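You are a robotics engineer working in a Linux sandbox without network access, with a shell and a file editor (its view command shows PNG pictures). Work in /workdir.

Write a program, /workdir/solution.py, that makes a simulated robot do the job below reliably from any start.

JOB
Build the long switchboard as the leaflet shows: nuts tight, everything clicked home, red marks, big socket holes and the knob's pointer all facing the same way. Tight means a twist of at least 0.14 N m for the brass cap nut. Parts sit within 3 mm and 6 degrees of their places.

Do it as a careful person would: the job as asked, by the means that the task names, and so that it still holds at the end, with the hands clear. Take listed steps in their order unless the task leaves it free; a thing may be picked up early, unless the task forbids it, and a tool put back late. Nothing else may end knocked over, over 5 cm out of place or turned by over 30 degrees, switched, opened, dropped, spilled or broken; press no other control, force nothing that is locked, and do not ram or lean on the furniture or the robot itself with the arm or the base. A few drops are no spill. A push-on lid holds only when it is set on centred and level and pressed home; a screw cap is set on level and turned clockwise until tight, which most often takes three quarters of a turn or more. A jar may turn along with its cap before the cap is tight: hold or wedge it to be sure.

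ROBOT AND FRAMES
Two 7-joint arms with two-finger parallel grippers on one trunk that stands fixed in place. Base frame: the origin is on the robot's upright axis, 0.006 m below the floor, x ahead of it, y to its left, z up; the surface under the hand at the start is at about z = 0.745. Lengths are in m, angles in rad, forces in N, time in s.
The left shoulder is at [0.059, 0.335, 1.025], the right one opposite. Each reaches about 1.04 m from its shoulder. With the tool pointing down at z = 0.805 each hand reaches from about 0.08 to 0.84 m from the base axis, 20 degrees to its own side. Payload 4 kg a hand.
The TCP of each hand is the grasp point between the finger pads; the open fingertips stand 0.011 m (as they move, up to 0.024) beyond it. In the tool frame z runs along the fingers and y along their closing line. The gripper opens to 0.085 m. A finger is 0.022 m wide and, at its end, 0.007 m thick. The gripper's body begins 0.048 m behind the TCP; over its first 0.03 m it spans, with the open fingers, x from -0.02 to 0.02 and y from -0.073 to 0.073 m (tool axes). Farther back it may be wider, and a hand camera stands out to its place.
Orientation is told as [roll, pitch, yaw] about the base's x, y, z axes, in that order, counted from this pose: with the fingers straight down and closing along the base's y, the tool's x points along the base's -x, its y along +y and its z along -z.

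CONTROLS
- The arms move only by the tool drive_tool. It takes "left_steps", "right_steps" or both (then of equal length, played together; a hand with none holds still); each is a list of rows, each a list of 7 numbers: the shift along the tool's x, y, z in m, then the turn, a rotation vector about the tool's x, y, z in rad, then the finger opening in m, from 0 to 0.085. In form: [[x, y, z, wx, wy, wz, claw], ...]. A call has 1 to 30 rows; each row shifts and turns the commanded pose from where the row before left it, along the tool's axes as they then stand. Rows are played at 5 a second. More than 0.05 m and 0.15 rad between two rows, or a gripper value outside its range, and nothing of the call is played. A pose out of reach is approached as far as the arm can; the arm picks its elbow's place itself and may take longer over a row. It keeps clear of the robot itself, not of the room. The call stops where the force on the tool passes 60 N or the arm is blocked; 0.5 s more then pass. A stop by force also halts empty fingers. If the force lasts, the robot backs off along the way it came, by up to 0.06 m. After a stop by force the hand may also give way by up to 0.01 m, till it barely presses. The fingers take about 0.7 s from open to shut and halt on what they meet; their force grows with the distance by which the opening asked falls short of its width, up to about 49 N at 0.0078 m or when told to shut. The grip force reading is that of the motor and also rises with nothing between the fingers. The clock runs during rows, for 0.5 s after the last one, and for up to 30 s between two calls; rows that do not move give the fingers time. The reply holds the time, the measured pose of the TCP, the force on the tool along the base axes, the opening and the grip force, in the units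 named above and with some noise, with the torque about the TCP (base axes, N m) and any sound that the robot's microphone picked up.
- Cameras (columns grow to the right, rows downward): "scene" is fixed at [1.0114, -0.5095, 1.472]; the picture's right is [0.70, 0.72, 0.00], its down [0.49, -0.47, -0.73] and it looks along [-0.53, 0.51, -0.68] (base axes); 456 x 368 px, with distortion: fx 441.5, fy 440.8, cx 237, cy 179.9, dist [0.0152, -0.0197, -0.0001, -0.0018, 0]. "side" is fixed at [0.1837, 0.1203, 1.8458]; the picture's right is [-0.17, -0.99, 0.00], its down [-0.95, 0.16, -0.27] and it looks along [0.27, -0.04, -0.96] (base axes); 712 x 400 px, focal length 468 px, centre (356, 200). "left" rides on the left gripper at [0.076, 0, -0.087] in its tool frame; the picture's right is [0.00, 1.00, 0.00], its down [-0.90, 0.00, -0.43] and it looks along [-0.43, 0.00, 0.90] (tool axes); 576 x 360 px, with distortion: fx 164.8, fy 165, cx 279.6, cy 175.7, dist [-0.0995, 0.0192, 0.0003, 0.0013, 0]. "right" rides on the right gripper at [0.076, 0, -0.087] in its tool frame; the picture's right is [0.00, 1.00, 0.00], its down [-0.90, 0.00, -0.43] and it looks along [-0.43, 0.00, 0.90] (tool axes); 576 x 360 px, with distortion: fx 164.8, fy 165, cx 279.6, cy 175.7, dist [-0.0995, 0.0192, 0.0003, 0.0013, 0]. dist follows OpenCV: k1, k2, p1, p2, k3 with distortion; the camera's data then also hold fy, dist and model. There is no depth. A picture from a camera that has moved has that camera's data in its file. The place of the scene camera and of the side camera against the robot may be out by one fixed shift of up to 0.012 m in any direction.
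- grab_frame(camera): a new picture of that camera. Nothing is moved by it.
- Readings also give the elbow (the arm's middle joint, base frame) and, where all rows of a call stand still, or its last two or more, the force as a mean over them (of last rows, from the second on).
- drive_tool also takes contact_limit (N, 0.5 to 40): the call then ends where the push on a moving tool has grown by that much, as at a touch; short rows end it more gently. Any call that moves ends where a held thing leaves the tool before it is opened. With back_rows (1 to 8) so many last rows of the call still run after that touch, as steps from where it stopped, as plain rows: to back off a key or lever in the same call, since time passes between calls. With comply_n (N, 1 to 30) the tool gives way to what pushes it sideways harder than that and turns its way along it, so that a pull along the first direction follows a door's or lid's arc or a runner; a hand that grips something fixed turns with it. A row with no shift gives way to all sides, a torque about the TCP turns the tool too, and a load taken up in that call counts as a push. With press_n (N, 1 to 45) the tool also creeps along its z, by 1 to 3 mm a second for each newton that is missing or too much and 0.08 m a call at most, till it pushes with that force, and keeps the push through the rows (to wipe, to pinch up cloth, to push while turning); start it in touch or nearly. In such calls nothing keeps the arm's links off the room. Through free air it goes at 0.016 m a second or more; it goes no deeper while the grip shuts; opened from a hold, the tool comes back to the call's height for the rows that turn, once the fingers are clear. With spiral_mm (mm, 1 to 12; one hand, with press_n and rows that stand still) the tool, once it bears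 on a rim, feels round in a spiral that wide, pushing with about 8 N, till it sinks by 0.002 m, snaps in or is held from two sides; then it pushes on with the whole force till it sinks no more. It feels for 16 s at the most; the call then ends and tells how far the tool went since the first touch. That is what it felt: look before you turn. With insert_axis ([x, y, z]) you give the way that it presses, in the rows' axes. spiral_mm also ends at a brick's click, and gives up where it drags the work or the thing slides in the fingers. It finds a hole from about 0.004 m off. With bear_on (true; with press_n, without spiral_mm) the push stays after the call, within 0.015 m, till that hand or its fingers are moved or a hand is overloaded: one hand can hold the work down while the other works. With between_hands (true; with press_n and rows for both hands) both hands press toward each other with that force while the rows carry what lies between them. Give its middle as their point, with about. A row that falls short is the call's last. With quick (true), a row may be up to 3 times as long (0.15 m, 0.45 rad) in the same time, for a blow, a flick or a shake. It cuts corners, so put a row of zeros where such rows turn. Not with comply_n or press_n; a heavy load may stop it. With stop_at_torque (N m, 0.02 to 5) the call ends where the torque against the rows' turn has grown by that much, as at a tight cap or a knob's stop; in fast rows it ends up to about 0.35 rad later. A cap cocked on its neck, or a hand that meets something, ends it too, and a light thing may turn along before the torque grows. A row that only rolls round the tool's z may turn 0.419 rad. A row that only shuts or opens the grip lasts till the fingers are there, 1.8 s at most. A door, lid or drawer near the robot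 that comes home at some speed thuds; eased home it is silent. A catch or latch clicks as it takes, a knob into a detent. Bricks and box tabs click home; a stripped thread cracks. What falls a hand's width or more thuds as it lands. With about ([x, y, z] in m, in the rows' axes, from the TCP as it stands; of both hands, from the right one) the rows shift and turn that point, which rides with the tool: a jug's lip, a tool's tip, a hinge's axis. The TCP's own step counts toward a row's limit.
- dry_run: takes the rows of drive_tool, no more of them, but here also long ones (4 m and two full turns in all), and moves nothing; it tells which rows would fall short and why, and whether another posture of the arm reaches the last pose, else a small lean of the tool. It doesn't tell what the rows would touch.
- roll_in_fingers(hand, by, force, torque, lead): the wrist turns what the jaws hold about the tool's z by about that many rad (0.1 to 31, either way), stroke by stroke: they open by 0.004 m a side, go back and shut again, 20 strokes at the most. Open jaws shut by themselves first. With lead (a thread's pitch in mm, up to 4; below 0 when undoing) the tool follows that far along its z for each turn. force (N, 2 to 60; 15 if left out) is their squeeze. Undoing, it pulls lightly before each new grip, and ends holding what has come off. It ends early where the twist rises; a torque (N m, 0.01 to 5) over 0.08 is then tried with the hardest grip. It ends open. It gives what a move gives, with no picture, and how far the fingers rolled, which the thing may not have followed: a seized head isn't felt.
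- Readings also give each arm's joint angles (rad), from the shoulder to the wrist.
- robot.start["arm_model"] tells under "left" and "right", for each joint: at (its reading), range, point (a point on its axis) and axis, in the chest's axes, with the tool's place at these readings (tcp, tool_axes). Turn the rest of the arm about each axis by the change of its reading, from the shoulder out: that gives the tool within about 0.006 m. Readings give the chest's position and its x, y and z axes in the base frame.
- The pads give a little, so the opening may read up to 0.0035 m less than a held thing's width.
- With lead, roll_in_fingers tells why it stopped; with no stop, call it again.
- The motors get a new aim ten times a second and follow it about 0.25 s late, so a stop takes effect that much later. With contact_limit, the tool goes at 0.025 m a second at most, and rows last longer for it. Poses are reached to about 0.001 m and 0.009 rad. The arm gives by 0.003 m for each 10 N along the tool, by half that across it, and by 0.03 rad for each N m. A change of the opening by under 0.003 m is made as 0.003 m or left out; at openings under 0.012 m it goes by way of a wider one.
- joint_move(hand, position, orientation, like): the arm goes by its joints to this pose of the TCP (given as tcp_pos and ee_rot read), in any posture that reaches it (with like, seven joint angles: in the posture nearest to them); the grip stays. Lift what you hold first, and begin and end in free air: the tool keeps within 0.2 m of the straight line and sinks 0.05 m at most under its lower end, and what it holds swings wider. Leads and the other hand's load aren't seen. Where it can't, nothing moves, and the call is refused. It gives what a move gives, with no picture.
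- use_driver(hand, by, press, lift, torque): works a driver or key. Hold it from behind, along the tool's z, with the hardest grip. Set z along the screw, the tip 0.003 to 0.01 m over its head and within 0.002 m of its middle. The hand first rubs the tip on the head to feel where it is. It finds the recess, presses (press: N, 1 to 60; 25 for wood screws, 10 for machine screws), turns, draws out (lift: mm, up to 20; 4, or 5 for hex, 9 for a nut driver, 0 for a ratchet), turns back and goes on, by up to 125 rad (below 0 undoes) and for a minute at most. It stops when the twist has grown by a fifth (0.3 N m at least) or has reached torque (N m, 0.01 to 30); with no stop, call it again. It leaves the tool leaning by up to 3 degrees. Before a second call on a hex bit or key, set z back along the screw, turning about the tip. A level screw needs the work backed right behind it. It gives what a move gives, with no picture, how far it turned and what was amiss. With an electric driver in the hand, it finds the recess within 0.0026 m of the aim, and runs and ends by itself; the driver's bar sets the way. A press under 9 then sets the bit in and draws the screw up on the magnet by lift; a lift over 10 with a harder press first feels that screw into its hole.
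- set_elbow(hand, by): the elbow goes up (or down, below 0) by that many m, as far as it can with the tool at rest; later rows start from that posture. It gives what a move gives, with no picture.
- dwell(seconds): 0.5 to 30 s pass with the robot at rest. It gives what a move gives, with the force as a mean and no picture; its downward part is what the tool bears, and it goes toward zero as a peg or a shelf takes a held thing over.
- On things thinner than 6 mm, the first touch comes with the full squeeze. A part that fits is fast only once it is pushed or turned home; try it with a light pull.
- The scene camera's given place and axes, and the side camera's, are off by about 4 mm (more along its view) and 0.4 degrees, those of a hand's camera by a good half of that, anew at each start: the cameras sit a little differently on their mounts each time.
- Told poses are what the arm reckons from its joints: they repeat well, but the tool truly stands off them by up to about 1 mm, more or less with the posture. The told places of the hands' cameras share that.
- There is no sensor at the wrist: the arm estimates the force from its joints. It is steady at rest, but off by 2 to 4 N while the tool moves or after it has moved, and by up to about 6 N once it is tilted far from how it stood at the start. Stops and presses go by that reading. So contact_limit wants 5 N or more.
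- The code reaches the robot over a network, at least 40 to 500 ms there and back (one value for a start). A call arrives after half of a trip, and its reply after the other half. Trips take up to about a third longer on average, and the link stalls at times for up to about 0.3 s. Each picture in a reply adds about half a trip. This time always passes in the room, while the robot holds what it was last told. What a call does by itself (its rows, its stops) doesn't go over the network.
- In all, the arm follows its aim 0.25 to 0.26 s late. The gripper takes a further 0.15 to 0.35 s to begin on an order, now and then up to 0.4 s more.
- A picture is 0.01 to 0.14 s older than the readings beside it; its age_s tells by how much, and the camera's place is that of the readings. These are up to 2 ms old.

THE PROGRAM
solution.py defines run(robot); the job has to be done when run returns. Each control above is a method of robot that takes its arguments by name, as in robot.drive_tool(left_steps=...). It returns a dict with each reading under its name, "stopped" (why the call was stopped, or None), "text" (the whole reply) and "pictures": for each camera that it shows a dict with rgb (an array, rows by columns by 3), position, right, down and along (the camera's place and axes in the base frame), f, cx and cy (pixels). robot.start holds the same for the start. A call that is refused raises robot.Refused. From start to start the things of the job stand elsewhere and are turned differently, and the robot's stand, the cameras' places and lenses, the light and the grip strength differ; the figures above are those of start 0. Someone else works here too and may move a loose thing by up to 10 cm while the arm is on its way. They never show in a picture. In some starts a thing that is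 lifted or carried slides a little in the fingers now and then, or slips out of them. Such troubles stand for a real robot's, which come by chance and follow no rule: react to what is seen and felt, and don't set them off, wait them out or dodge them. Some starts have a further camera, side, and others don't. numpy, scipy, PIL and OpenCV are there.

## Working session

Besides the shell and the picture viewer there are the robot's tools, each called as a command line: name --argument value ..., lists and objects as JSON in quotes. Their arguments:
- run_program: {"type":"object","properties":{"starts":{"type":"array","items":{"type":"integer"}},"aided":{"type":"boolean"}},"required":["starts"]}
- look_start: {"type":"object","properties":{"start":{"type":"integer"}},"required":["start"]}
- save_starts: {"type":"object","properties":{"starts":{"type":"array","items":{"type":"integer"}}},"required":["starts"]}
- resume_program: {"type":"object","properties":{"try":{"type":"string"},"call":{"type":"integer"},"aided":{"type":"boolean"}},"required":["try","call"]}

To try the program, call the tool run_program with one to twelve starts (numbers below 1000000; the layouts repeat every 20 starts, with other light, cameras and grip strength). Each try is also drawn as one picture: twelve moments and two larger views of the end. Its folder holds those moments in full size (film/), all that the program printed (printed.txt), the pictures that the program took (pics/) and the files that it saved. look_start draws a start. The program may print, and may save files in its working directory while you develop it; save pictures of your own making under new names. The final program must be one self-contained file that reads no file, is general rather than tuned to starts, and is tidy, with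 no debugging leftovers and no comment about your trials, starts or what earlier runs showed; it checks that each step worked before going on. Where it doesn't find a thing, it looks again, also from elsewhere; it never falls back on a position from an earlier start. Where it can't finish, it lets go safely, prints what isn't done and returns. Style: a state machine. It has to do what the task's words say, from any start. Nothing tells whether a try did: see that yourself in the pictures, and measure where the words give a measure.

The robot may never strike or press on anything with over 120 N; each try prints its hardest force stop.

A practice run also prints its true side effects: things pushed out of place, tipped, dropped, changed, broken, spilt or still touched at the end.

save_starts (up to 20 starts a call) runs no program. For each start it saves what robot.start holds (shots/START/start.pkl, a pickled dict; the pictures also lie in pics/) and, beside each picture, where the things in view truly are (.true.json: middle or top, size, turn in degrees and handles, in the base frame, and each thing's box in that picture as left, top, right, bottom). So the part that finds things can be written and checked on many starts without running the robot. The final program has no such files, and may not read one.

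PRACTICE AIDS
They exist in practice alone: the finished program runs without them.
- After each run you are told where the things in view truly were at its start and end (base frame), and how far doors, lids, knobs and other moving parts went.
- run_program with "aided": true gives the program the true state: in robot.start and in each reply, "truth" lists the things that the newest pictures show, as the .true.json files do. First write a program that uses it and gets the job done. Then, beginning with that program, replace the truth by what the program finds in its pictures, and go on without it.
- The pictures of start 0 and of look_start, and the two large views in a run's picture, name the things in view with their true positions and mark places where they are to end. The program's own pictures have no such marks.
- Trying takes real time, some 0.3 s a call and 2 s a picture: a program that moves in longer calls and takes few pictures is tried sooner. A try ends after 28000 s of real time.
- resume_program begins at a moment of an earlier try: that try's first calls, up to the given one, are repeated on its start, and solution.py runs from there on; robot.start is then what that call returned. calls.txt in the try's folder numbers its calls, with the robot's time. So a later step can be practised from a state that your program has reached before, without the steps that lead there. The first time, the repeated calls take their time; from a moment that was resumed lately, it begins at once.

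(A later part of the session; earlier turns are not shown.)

View /tmp/a.png

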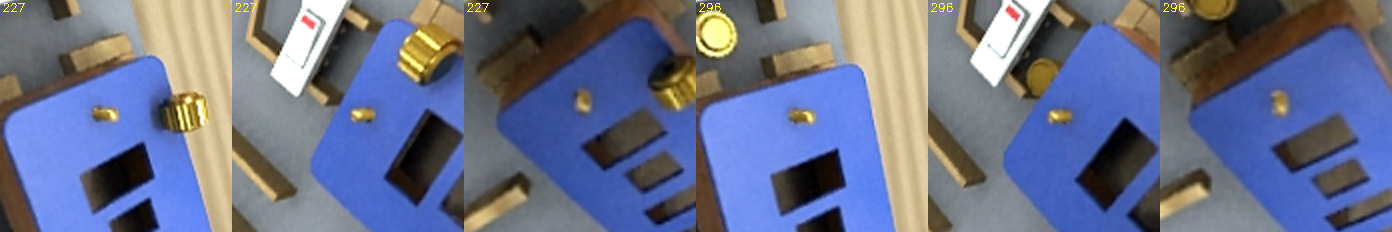

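```bash
cd /workdir && wc -l src/*.py dev/*.py && cat dev/mk.sh
```

```text
    89 src/00_head.py
    60 src/05_hand_shape.py
   102 src/10_camera.py
   121 src/15_edges.py
   216 src/20_arms.py
    75 src/30_board.py
   163 src/35_shapes.py
   158 src/40_bench.py
   207 src/45_recognise.py
   121 src/50_stock.py
   240 src/55_grasps.py
   150 src/60_skills.py
   391 src/70_builder.py
    38 dev/calib.py
    83 dev/data.py
    18 dev/e1.py
    38 dev/e2.py
    37 dev/e3.py
    30 dev/e4.py
    41 dev/e5.py
    22 dev/e6.py
    34 dev/e7.py
    16 dev/e8.py
    21 dev/e9.py
     8 dev/h1.py
   105 dev/harness.py
    45 dev/mock.py
    39 dev/off.py
    35 dev/p1.py
    11 dev/p2.py
    15 dev/r1.py
    24 dev/r2.py
    13 dev/r3.py
    14 dev/r4.py
     8 dev/show.py
    15 dev/truth.py
    42 dev/x2.py
   120 dev/xlib.py
  2965 total
cat /workdir/src/*.py /workdir/dev/harness.py > /workdir/solution.py; rm -f /tmp/stop_all; python -m pyflakes /workdir/solution.py 2>/dev/null | head; python -c "import ast;ast.parse(open('/workdir/solution.py').read())"
```

```bash
cd /workdir && cat src/00_head.py src/05_hand_shape.py src/10_camera.py src/15_edges.py src/20_arms.py
```

```text
"""Builds the long switchboard with two arms and their hand cameras."""
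import re
from dataclasses import dataclass, replace
from enum import Enum, auto
from functools import cached_property, lru_cache
from itertools import product

import cv2
import numpy as np
from scipy import ndimage
from scipy.optimize import linear_sum_assignment
from scipy.spatial.transform import Rotation

cv2.setNumThreads(1)

MM = 0.001
HANDS = ("left", "right")
X, Y, Z = np.eye(3)


# ---------------------------------------------------------------------------
# Geometry
# ---------------------------------------------------------------------------

def ramp(values, zero, one):
    return np.clip((values - zero) / (one - zero), 0, 1)


def turn(vector):
    """Rotation matrix (or matrices) of a rotation vector in rad."""
    return Rotation.from_rotvec(vector).as_matrix()


def spin(axis, degrees):
    """Rotation matrix about a unit axis."""
    return turn(np.asarray(axis) * np.radians(degrees))


def turn_vector(matrix):
    return Rotation.from_matrix(matrix).as_rotvec()


def unit(vector):
    vector = np.asarray(vector)
    return vector / np.maximum(np.linalg.norm(vector, axis=-1, keepdims=True), 1e-12)


def degrees_between(a, b):
    return float(np.degrees(np.arccos(np.clip(unit(a) @ unit(b), -1, 1))))


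class Pose:
    """A rigid placement: origin p and axes R (columns); on the left of @ it may also be a stack of them."""

    def __init__(self, p=(0, 0, 0), R=None):
        self.p = np.array(p, float)
        self.R = np.eye(3) if R is None else np.array(R, float)

    def __matmul__(self, other):
        return Pose(self.p + self.R @ other.p, self.R @ other.R)

    def __call__(self, points):
        return np.asarray(points) @ self.R.T + self.p

    @property
    def inverse(self):
        return Pose(-self.R.T @ self.p, self.R.T)

    @property
    def tilt(self):
        return degrees_between(self.R[:, 2], Z)

    def shifted(self, by):
        return Pose(self.p + by, self.R)

    def nudged(self, step):
        """Shifted by step[:3] and turned by step[3:6], both in the outer frame."""
        return Pose(self.p + step[:3], turn(step[3:6]) @ self.R)

    def gap(self, other):
        """Distance in m and angle in degrees to another pose."""
        return (float(np.linalg.norm(self.p - other.p)),
                float(np.degrees(np.linalg.norm(turn_vector(self.R.T @ other.R)))))


def stacked(poses):
    return Pose([pose.p for pose in poses], [pose.R for pose in poses])


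# ---------------------------------------------------------------------------
# The shape of a hand, in the tool frame
# ---------------------------------------------------------------------------

WIDE_OPEN = 0.085
TOOL_DOWN = np.diag([-1.0, 1.0, -1.0])
CAMERA_ON_TOOL = np.array([0.076, 0.0, -0.087])

# Palm, body, rear block, camera, camera housing and wrist: (x from, x to, half width in y, z from, z to) in mm
HAND_BLOCKS = [(-20, 20, 30, -46, -80), (-37, 37, 37, -88, -170), (-57, -35, 18, -77, -125), (63, 98, 14, -76, -120),
               (35, 85, 45, -120, -165), (-50, 50, 50, -170, -330)]


def fingertip(opening):
    """How far the fingertips stand beyond the TCP; they swing forward as they close."""
    return float(np.sqrt(0.0571 ** 2 - (opening / 2 - 0.005) ** 2) - 0.0322)


def finger_sections(opening):
    """One finger as a chain of cross-sections: (half width in x, inner y, outer y, z) in mm."""
    half, tip = opening / 2 / MM, fingertip(opening) / MM
    return [(7, half, half + 7, tip), (11, half, half + 7, tip - 4),
            (11, half, half + 12, tip - 7), (11, half, half + 12, tip - 38),
            (19, half, half + 32, tip - 45), (20, 0, 73, -80)]


def section_corners(half_x, inner, outer, z):
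    return np.array([[-half_x, inner, z], [half_x, inner, z], [half_x, outer, z], [-half_x, outer, z]]) * MM


def hand_pieces(opening):
    """The corners of the convex pieces of the hand that its own camera can see."""
    rings = [section_corners(*section) for section in finger_sections(opening)]
    finger = [np.vstack(pair) for pair in zip(rings, rings[1:])]
    palm = np.vstack([section_corners(18, -18, 18, -46), section_corners(26, -45, 45, -80)])
    return finger + [piece * [1, -1, 1] for piece in finger] + [palm]


def mantle(first, second, pitch):
    """Points all over the solid between two rectangular cross-sections."""
    sides = np.maximum(*(np.abs(corners[2] - corners[0]) for corners in (first, second)))
    sides[2] = abs(second[0, 2] - first[0, 2])
    shares = np.stack(np.meshgrid(*(np.linspace(0, 1, int(side / pitch) + 2) for side in sides)), -1).reshape(-1, 3)
    shares = shares[(shares % 1 == 0).any(1)]
    low, high = (first[i] + shares[:, 2:] * (second[i] - first[i]) for i in (0, 2))
    return low + shares * (high - low)


@lru_cache(64)
def hand_clouds(width, opening):
    """Points on the pads and on the rest of the hand, as it closes from an opening to a width."""
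    sweep = (opening - width) / 2 / MM
    rings = [section_corners(x, inner, outer + sweep * (inner > 0), z) for x, inner, outer, z in finger_sections(width)]
    pads = np.vstack([mantle(*pair, 4 * MM) for pair in zip(rings[:3], rings[1:])])
    rest = np.vstack([mantle(*pair, 12 * MM) for pair in zip(rings[3:], rings[4:])]
                     + [mantle(*(section_corners((right - left) / 2, 0, y, z) for z in zs), (14 + (zs[0] < -150) * 12) * MM)
                        + X * (left + right) / 2 * MM for left, right, y, *zs in HAND_BLOCKS])
    return [np.vstack([half, half * [1, -1, 1]]) for half in (pads, rest)]


# ---------------------------------------------------------------------------
# Cameras
# ---------------------------------------------------------------------------

def told_camera_pose(picture):
    u, _, vt = np.linalg.svd(np.column_stack([picture[k] for k in ("right", "down", "along")]))
    return Pose(picture["position"], u @ vt)


def sample(image, pixels):
    """Bilinear look-up of an image at pixels of shape (a, b, 2)."""
    return cv2.remap(image, np.ascontiguousarray(pixels, np.float32), None, cv2.INTER_LINEAR,
                     borderMode=cv2.BORDER_REPLICATE)


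def hull(pixels):
    return cv2.convexHull(np.rint(pixels).astype(np.int32))


class Camera:
    """A hand camera: its lens, where it is said to sit on the tool, and where it is found to sit."""

    def __init__(self, picture, tool):
        self.focal = np.array([picture["f"], picture.get("fy", picture["f"])], np.float32)
        self.centre = np.array([picture["cx"], picture["cy"]], np.float32) - 0.5
        self.dist = [float(k) for k in picture.get("dist", np.zeros(5))]
        self.shape = picture["rgb"].shape[:2]
        self.told_mount = tool.inverse @ told_camera_pose(picture)
        self.mount = self.told_mount
        self.grey = np.full(3, 100, np.float32)

    def pixels(self, points):
        """Pixels of points that are given in the camera's own frame."""
        k1, k2, p1, p2, k3 = self.dist
        depth = np.maximum(points[..., 2], 0.01)
        x, y = np.clip(points[..., 0] / depth, -4, 4), np.clip(points[..., 1] / depth, -4, 4)
        r2 = x * x + y * y
        common = 1 + r2 * (k1 + r2 * (k2 + r2 * k3)) + 2 * p1 * y + 2 * p2 * x
        return np.stack([(x * common + p2 * r2) * self.focal[0] + self.centre[0],
                         (y * common + p1 * r2) * self.focal[1] + self.centre[1]], -1)

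    def tones(self, rgb):
        """Lightness, yellowness and redness of each pixel, as logarithms against the grey kit board."""
        red, green, blue = np.moveaxis(np.log((rgb + np.float32(8)) / (self.grey + 8)), -1, 0)
        return green, (red + green) / 2 - blue - 0.04, red - green

    def rays(self, pixels):
        """Unit rays through pixels, in the camera's own frame."""
        seen = ((np.asarray(pixels, float) - self.centre) / self.focal).reshape(-1, 1, 2)
        flat = cv2.undistortPointsIter(seen, np.eye(3), np.array(self.dist), None, None,
                                       (cv2.TERM_CRITERIA_COUNT, 20, 0))[:, 0]
        return unit(np.column_stack([flat, np.ones(len(flat))]))

    @cached_property
    def ray_grid(self):
        """The rays through every second pixel."""
        pixels = np.dstack(np.meshgrid(*(np.arange(0.5, n, 2) for n in self.shape[::-1])))
        return self.rays(pixels).reshape(*pixels.shape[:2], 3)


class View:
    """One picture of a hand camera, with the tool's pose and opening when it was taken."""

    def __init__(self, camera, picture, opening):
        self.camera = camera
        self.rgb = np.ascontiguousarray(picture["rgb"])
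        self.tool = told_camera_pose(picture) @ camera.told_mount.inverse
        self.opening = opening
        self.evidence = None

    @property
    def eye(self):
        return self.tool @ self.camera.mount

    def project(self, points):
        return self.camera.pixels(self.eye.inverse(points))

    def on_level(self, pixels, height):
        """Where the rays through pixels meet the level plane at this height."""
        eye = self.eye
        rays = self.camera.rays(pixels) @ eye.R.T
        return eye.p + rays * ((height - eye.p[2]) / np.minimum(rays[:, 2:], -0.02))

    def unmasked(self, margin):
        """1 where the picture shows the room and not the hand itself."""
        mask = np.zeros(self.camera.shape, np.uint8)
        mask[2:-2, 2:-2] = 1
        for piece in hand_pieces(self.opening):
            piece = ((piece[:, None] + piece) / 2).reshape(-1, 3)
            corners = self.camera.pixels(self.camera.mount.inverse(piece))
            cv2.fillConvexPoly(mask, hull(corners), 0)
        return cv2.erode(mask, np.ones((2 * margin + 1,) * 2, np.uint8))

    @cached_property
    def clear(self):
        return self.unmasked(6)

    def shows(self, pixels):
        """Which of these pixels (n, 2) lie in the picture and off the hand."""
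        return sample(self.clear, np.reshape(pixels, (-1, 1, 2)))[:, 0] > 0


# ---------------------------------------------------------------------------
# Fitting known outlines to pictures
# ---------------------------------------------------------------------------

BLUE = np.array([-0.6, -0.1, 0.9], np.float32)
ORANGE = np.array([0.9, 0.1, -0.5], np.float32)
BRIGHT = np.array([0.15, 0.45, 0.4], np.float32)


@dataclass
class Outline:
    """Points along the edges of a flat face, across which one colour mix falls off."""
    points: np.ndarray
    outward: np.ndarray
    facing: np.ndarray
    wall: np.ndarray

    def __add__(self, other):
        return Outline(*(np.concatenate([a, b]) for a, b in zip(vars(self).values(), vars(other).values())))

    def where(self, keep):
        return Outline(*(a[keep] for a in vars(self).values()))


def level_outline(points, outward, wall, hole):
    """Outline of an upward face (mm); wall is how far the face's side drops at the edge."""
    count = len(points)
    return Outline(np.array(points) * MM, np.array(outward) * (-1.0 if hole else 1.0),
                   np.tile(Z, (count, 1)), np.full(count, wall * MM))


def rectangle_outline(centre, size, wall=0.0, hole=False, corner=1.5, pitch=2.0):
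    points, outward = [], []
    for out, along, across, length in ((X, Y, *size), (Y, X, *size[::-1])):
        end = length / 2 - corner
        for t in np.linspace(-end, end, int(2 * end / pitch) + 2):
            for side in (out, -out):
                points.append(centre + side * across / 2 + along * t)
                outward.append(side)
    return level_outline(points, outward, wall, hole)


def ring(count):
    angles = np.arange(count) * 2 * np.pi / count
    return np.column_stack([np.cos(angles), np.sin(angles), np.zeros(count)])


def circle_outline(centre, diameter, wall=0.0, hole=False):
    outward = ring(max(12, int(2 * diameter)))
    return level_outline(centre + outward * diameter / 2, outward, wall, hole)


@dataclass
class Sight:
    """An outline in one view; place maps the unknowns to its (maybe scaled) pose in the camera's frame."""
    view: View
    outline: Outline
    colour: np.ndarray
    place: callable
    contrast: float = 6.0

    def match(self, unknowns, reach):
        """Model points, the pixels where their edge is found, the edge normals, and how many were sought."""
        pose, outline, camera = self.place(unknowns), self.outline, self.view.camera
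        points, outward, facing = pose(outline.points), outline.outward @ pose.R.T, outline.facing @ pose.R.T
        pixels = camera.pixels(points)
        along = unit(camera.pixels(points + np.cross(facing, outward) * 1e-4) - pixels)
        normal = along[:, ::-1] * [1, -1]
        normal *= np.sign(np.sum(normal * (camera.pixels(points + outward * 1e-4) - pixels), 1))[:, None]
        wall = np.sum(normal * (camera.pixels(points - facing * outline.wall[:, None]) - pixels), 1)
        blurred_with_wall = (wall > 0.5) & (wall < 2.5) & (reach < 3)
        keep = (self.view.shows(pixels) & (np.sum(unit(points) * facing, 1) < -0.35)
                & (unit(points)[:, 2] > 0.55) & ~blurred_with_wall)
        pixels, normal = pixels[keep], normal[keep]
        if not keep.any():
            return outline.points[keep], pixels, normal, 0
        steps = np.arange(-reach - 1, reach + 1.01, 0.5)
        profile = sample(self.view.rgb, pixels[:, None] + normal[:, None] * steps[:, None]) @ self.colour
        fall = (profile[:, :-3] - profile[:, 3:]) / 1.5
        middle = (steps[:-3] + steps[3:]) / 2
        best = np.argmax(fall[:, 1:-1] / (1 + 0.5 * (middle[1:-1] / reach) ** 2), 1) + 1
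        before, peak, after = (fall[np.arange(len(best)), best + i] for i in (-1, 0, 1))
        offset = middle[best] + 0.25 * (after - before) / np.maximum(2 * peak - before - after, 1e-6)
        found = (peak > self.contrast) & (peak >= before) & (peak >= after)
        return (outline.points[keep][found], (pixels + normal * offset[:, None])[found], normal[found],
                int(keep.sum()))


@dataclass
class Fit:
    unknowns: np.ndarray
    matched: int
    share: float
    error: float


def fit_outlines(sights, spread, reaches=(4, 4, 2, 1.5, 1.5)):
    """Robust least squares of the edge distances; spread is the prior deviation of each unknown."""
    spread = np.array(spread, float)
    scaled = np.zeros(len(spread))
    for reach in reaches:
        matches = [sight.match(scaled * spread, reach) for sight in sights]

        def distances(values):
            return np.concatenate([
                np.sum((sight.view.camera.pixels(sight.place(values * spread)(points)) - found) * normal, 1)
                for sight, (points, found, normal, _) in zip(sights, matches)])

        miss = distances(scaled)
        slope = np.column_stack([(distances(scaled + 0.01 * e) - miss) / 0.01 for e in np.eye(len(spread))])
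        step = np.zeros(len(spread))
        for width in reach * np.array([1, 0.5, 0.3, 0.2]):
            weighted = slope.T / (1 + ((miss + slope @ step) / width) ** 2) / 0.5 ** 2
            step = -np.linalg.solve(weighted @ slope + np.eye(len(spread)), weighted @ miss + scaled)
        scaled += step
    miss = np.abs(miss + slope @ step)
    close = miss[miss < 0.6]
    return Fit(scaled * spread, len(close), len(close) / max(1, sum(m[3] for m in matches)),
               float(np.sqrt(np.mean(close ** 2))) if len(close) else np.inf)


# ---------------------------------------------------------------------------
# The arms
# ---------------------------------------------------------------------------

AIM_TOLERANCE = (1.5 * MM, 1.0)
WINDING_LIMIT = 2.7
ACROSS_LIMIT = 0.27
GIVE_PER_NEWTON = 0.58 * MM
LEFT_THE_TOOL = "left the tool"


class Setback(Exception):
    """A step did not work; the message says how."""


def lean_of(R):
    """The level rotation vector that swings a tool from straight down to these axes."""
    axis = np.cross(-Z, R[..., 2])
    return unit(axis) * np.arctan2(np.linalg.norm(axis, axis=-1), -R[..., 2, 2])[..., None]


def heading_of(R):
    """The tool's turn about the upright once its lean is taken out."""
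    return np.arctan2(-R[..., 1, 0] - R[..., 0, 1], R[..., 1, 1] - R[..., 0, 0])


def wrapped(angle):
    return (angle + np.pi) % (2 * np.pi) - np.pi


def pointing_down(degrees, pitch=0.0):
    """Tool axes with this heading, pitched about the fingers' closing line."""
    return spin(Z, degrees) @ TOOL_DOWN @ spin(Y, pitch)


class Arm:
    """One arm: its readings, its camera and its moves."""

    def __init__(self, rig, name):
        self.rig, self.name = rig, name
        self.side = 1 if name == "left" else -1
        model = rig.readings["arm_model"][name]
        shoulder, elbow, wrist = np.array(model["point"])[1::2]
        self.shoulder = shoulder + rig.readings["chest position"]
        upper, fore, self.hand = np.linalg.norm(np.diff([shoulder, elbow, wrist, model["tcp"]], axis=0), axis=1)
        folded = np.sqrt(upper ** 2 + fore ** 2 + 2 * upper * fore * np.cos(model["range"][3][1]))
        self.span = (folded + 0.02, upper + fore - 0.013)
        self.shunned = []
        self.camera = Camera(rig.readings["pictures"][name], self.pose)
        self.opening = WIDE_OPEN
        self.aim = self.pose

    def reading(self, key):
        return np.array(self.rig.readings[f"{self.name}_{key}"])

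    @property
    def pose(self):
        return Pose(self.reading("tcp_pos"), Rotation.from_euler("xyz", self.reading("ee_rot")).as_matrix() @ TOOL_DOWN)

    @property
    def width(self):
        return float(np.clip(self.reading("grip_width"), 0, WIDE_OPEN))

    @property
    def holding(self):
        return self.opening == 0 and self.width > 3 * MM

    def to_wrist(self, p, R):
        return p - self.hand * R[..., 2] - self.shoulder

    def winding(self, p, R):
        """The heading at which the last joint stands mid-range, and how far this pose is from it."""
        reach = self.to_wrist(p, R)
        middle = np.arctan2(reach[..., 1], reach[..., 0]) + np.pi
        return middle, wrapped(heading_of(R) - middle)

    def strain(self, tools):
        """How awkward a pose, or each of a stack, is for this arm; infinite where it is out of reach."""
        reach = self.to_wrist(tools.p, tools.R)
        distance = np.linalg.norm(reach, axis=-1)
        raised = np.linalg.norm(reach + 0.05 * Z, axis=-1)
        spare = np.minimum(np.minimum(distance, raised) - self.span[0], self.span[1] - np.maximum(distance, raised))
        wound = np.abs(self.winding(tools.p, tools.R)[1])
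        across = -np.minimum(self.side * tools.p[..., 1], self.side * (reach + self.shoulder)[..., 1])
        cost = ((np.arccos(np.clip(-tools.R[..., 2, 2], -1, 1)) / 0.45) ** 2 + 2 * ramp(spare, 0.04, 0)
                + 0.2 * wound + 5 * ramp(wound, 2, WINDING_LIMIT) + 3 * ramp(across, -0.2, ACROSS_LIMIT))
        possible = (spare > 0) & (wound < WINDING_LIMIT) & (across < ACROSS_LIMIT)
        for pose in self.shunned:
            possible &= (np.linalg.norm(tools.p - pose.p, axis=-1) > 0.05) | (np.sum(tools.R * pose.R, (-1, -2)) < 2.97)
        return np.where(possible, cost, np.inf)

    def within_reach(self, tool):
        """A pose moved level, toward or away from the shoulder, until the arm reaches it with ease."""
        reach = self.to_wrist(tool.p, tool.R)
        level = np.linalg.norm(reach[:2])
        limits = np.sqrt(np.maximum(np.add(self.span, [0.02, -0.01]) ** 2 - reach[2] ** 2, 0.2 ** 2))
        return tool.shifted(reach * [1, 1, 0] * (np.clip(level, *limits) / level - 1))

    def path(self, start, stops, stride, swing):
        """Poses through these stops that turn the way round which the last joint allows."""
        middle, wound = self.winding(start.p, start.R)
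        joint = -self.side * self.reading("joint angles")[6] if start is self.aim else wound
        here = np.r_[start.p, lean_of(start.R), middle + joint + wrapped(wound - joint)]
        for stop in stops:
            way = np.r_[stop.p, lean_of(stop.R), sum(self.winding(stop.p, stop.R))] - here
            count = int(max(np.linalg.norm(way[:3]) / stride, (np.linalg.norm(way[3:6]) + abs(way[6])) / swing)) + 1
            for _ in range(count):
                here = here + way / count
                yield Pose(here[:3], turn(here[3:6]) @ turn(Z * here[6]) @ TOOL_DOWN)

    def rows(self, stops, stride=0.045, swing=0.14):
        poses = [self.aim, *self.path(self.aim, stops, stride, swing)]
        steps = [last.inverse @ pose for last, pose in zip(poses, poses[1:])]
        return [[*map(float, step.p), *map(float, turn_vector(step.R)), self.opening] for step in steps]

    def first_out_of_reach(self, stops):
        """The first pose on the way through these stops that the robot says it would not reach, or None."""
        for stride, swing in ((0.15, 0.5), (0.3, 1.0), (1.0, 2.0)):
            rows = self.rows(stops, stride, swing)
            if len(rows) <= 30:
                break
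        try:
            answer = self.rig.robot.dry_run(**{f"{self.name}_steps": rows})["text"]
        except self.rig.robot.Refused:
            return None
        short = re.search(r"fall short: row (\d+)", answer)
        return short and list(self.path(self.aim, stops, stride, swing))[int(short[1]) - 1]

    def rest(self, count):
        return [[0.0] * 6 + [self.opening]] * count

    def follow(self, rows):
        """Keep track of the commanded pose, which the next rows start from, with the readings as a check."""
        for row in rows:
            self.aim = self.aim @ Pose(row[:3], turn(row[3:6]))
        pose = self.pose
        astray = self.rig.readings["stopped"] or np.greater(pose.gap(self.aim), AIM_TOLERANCE).any()
        trust = 1.0 if astray else 0.3 if np.any(rows, 0)[:6].any() else 0.0
        self.aim = self.aim.nudged(trust * np.r_[pose.p - self.aim.p, turn_vector(pose.R @ self.aim.R.T)])

    def drive(self, rows, **options):
        return self.rig.drive({self: rows}, **options)

    def go(self, *stops, **options):
        for stop in stops:
            if np.greater(self.aim.gap(stop), (0.1 * MM, 0.1)).any():
                self.rig.go({self: stop}, **options)

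    def feel(self, goal, stride=3 * MM, force=6.0):
        """Creep toward a pose; tells how far short of it a touch stopped the tool."""
        way = unit(goal.p - self.aim.p)
        stopped = self.drive(self.rows([goal], stride, 0.03), contact_limit=force)["stopped"]
        return max(float((goal.p - self.pose.p) @ way), 1e-6) if stopped else 0.0

    def press(self, force, way, **options):
        """Push along a direction of the base frame and keep pushing."""
        axis = [float(part) for part in way @ self.pose.R]
        return self.drive(self.rest(5), press_n=force, insert_axis=axis, **options)

    def ease(self, force, way):
        """Take back a push, which has left the commanded pose beyond the tool."""
        self.drive(self.rows([self.aim.shifted(-way * force * GIVE_PER_NEWTON)], 0.008) + self.rest(1))
        self.aim = self.pose

    def grip(self, opening):
        if opening != self.opening:
            self.opening = float(opening)
            self.drive(self.rest(3))

    def look(self):
        picture = self.rig.robot.grab_frame(camera=self.name)["pictures"][self.name]
        return View(self.camera, picture, self.width)


class Rig:
    """The robot with its two arms and its newest readings."""

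    def __init__(self, robot):
        self.robot = robot
        self.readings = robot.start
        self.arms = [Arm(self, name) for name in HANDS]

    def call(self, control, **arguments):
        try:
            self.readings = getattr(self.robot, control)(**arguments)
        except self.robot.Refused as refusal:
            raise Setback(f"{control} was refused: {refusal}") from None
        return self.readings

    def drive(self, rows, **options):
        """Play rows for one arm or both, as many as one call takes."""
        count = min(max(map(len, rows.values())), 30)
        rows = {arm: (own + arm.rest(count))[:count] for arm, own in rows.items()}
        self.call("drive_tool", **{f"{arm.name}_steps": own for arm, own in rows.items()}, **options)
        for arm in self.arms:
            arm.follow(rows.get(arm, arm.rest(1)))
        if LEFT_THE_TOOL in str(self.readings["stopped"]) and any(arm.opening == 0 for arm in rows):
            raise Setback("it slipped out of the fingers")
        return self.readings

    def go(self, goals, quick=False, exact=True):
        """Move one arm or both through free air, and make sure that they got there."""
        pace = dict(stride=0.08, swing=0.26) if quick else {}
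        for _ in range(4):
            rows = {arm: arm.rows([goal], **pace) + arm.rest(1) for arm, goal in goals.items()}
            stopped = self.drive(rows, quick=quick)["stopped"]
            if stopped and LEFT_THE_TOOL not in stopped:
                raise Setback(stopped)
            goals = {arm: goal for arm, goal in goals.items() if np.greater(arm.pose.gap(goal), AIM_TOLERANCE).any()}
            if not (goals and exact):
                return
        for arm, goal in goals.items():
            arm.shunned.append(goal)
        raise Setback("a pose was out of reach")
```

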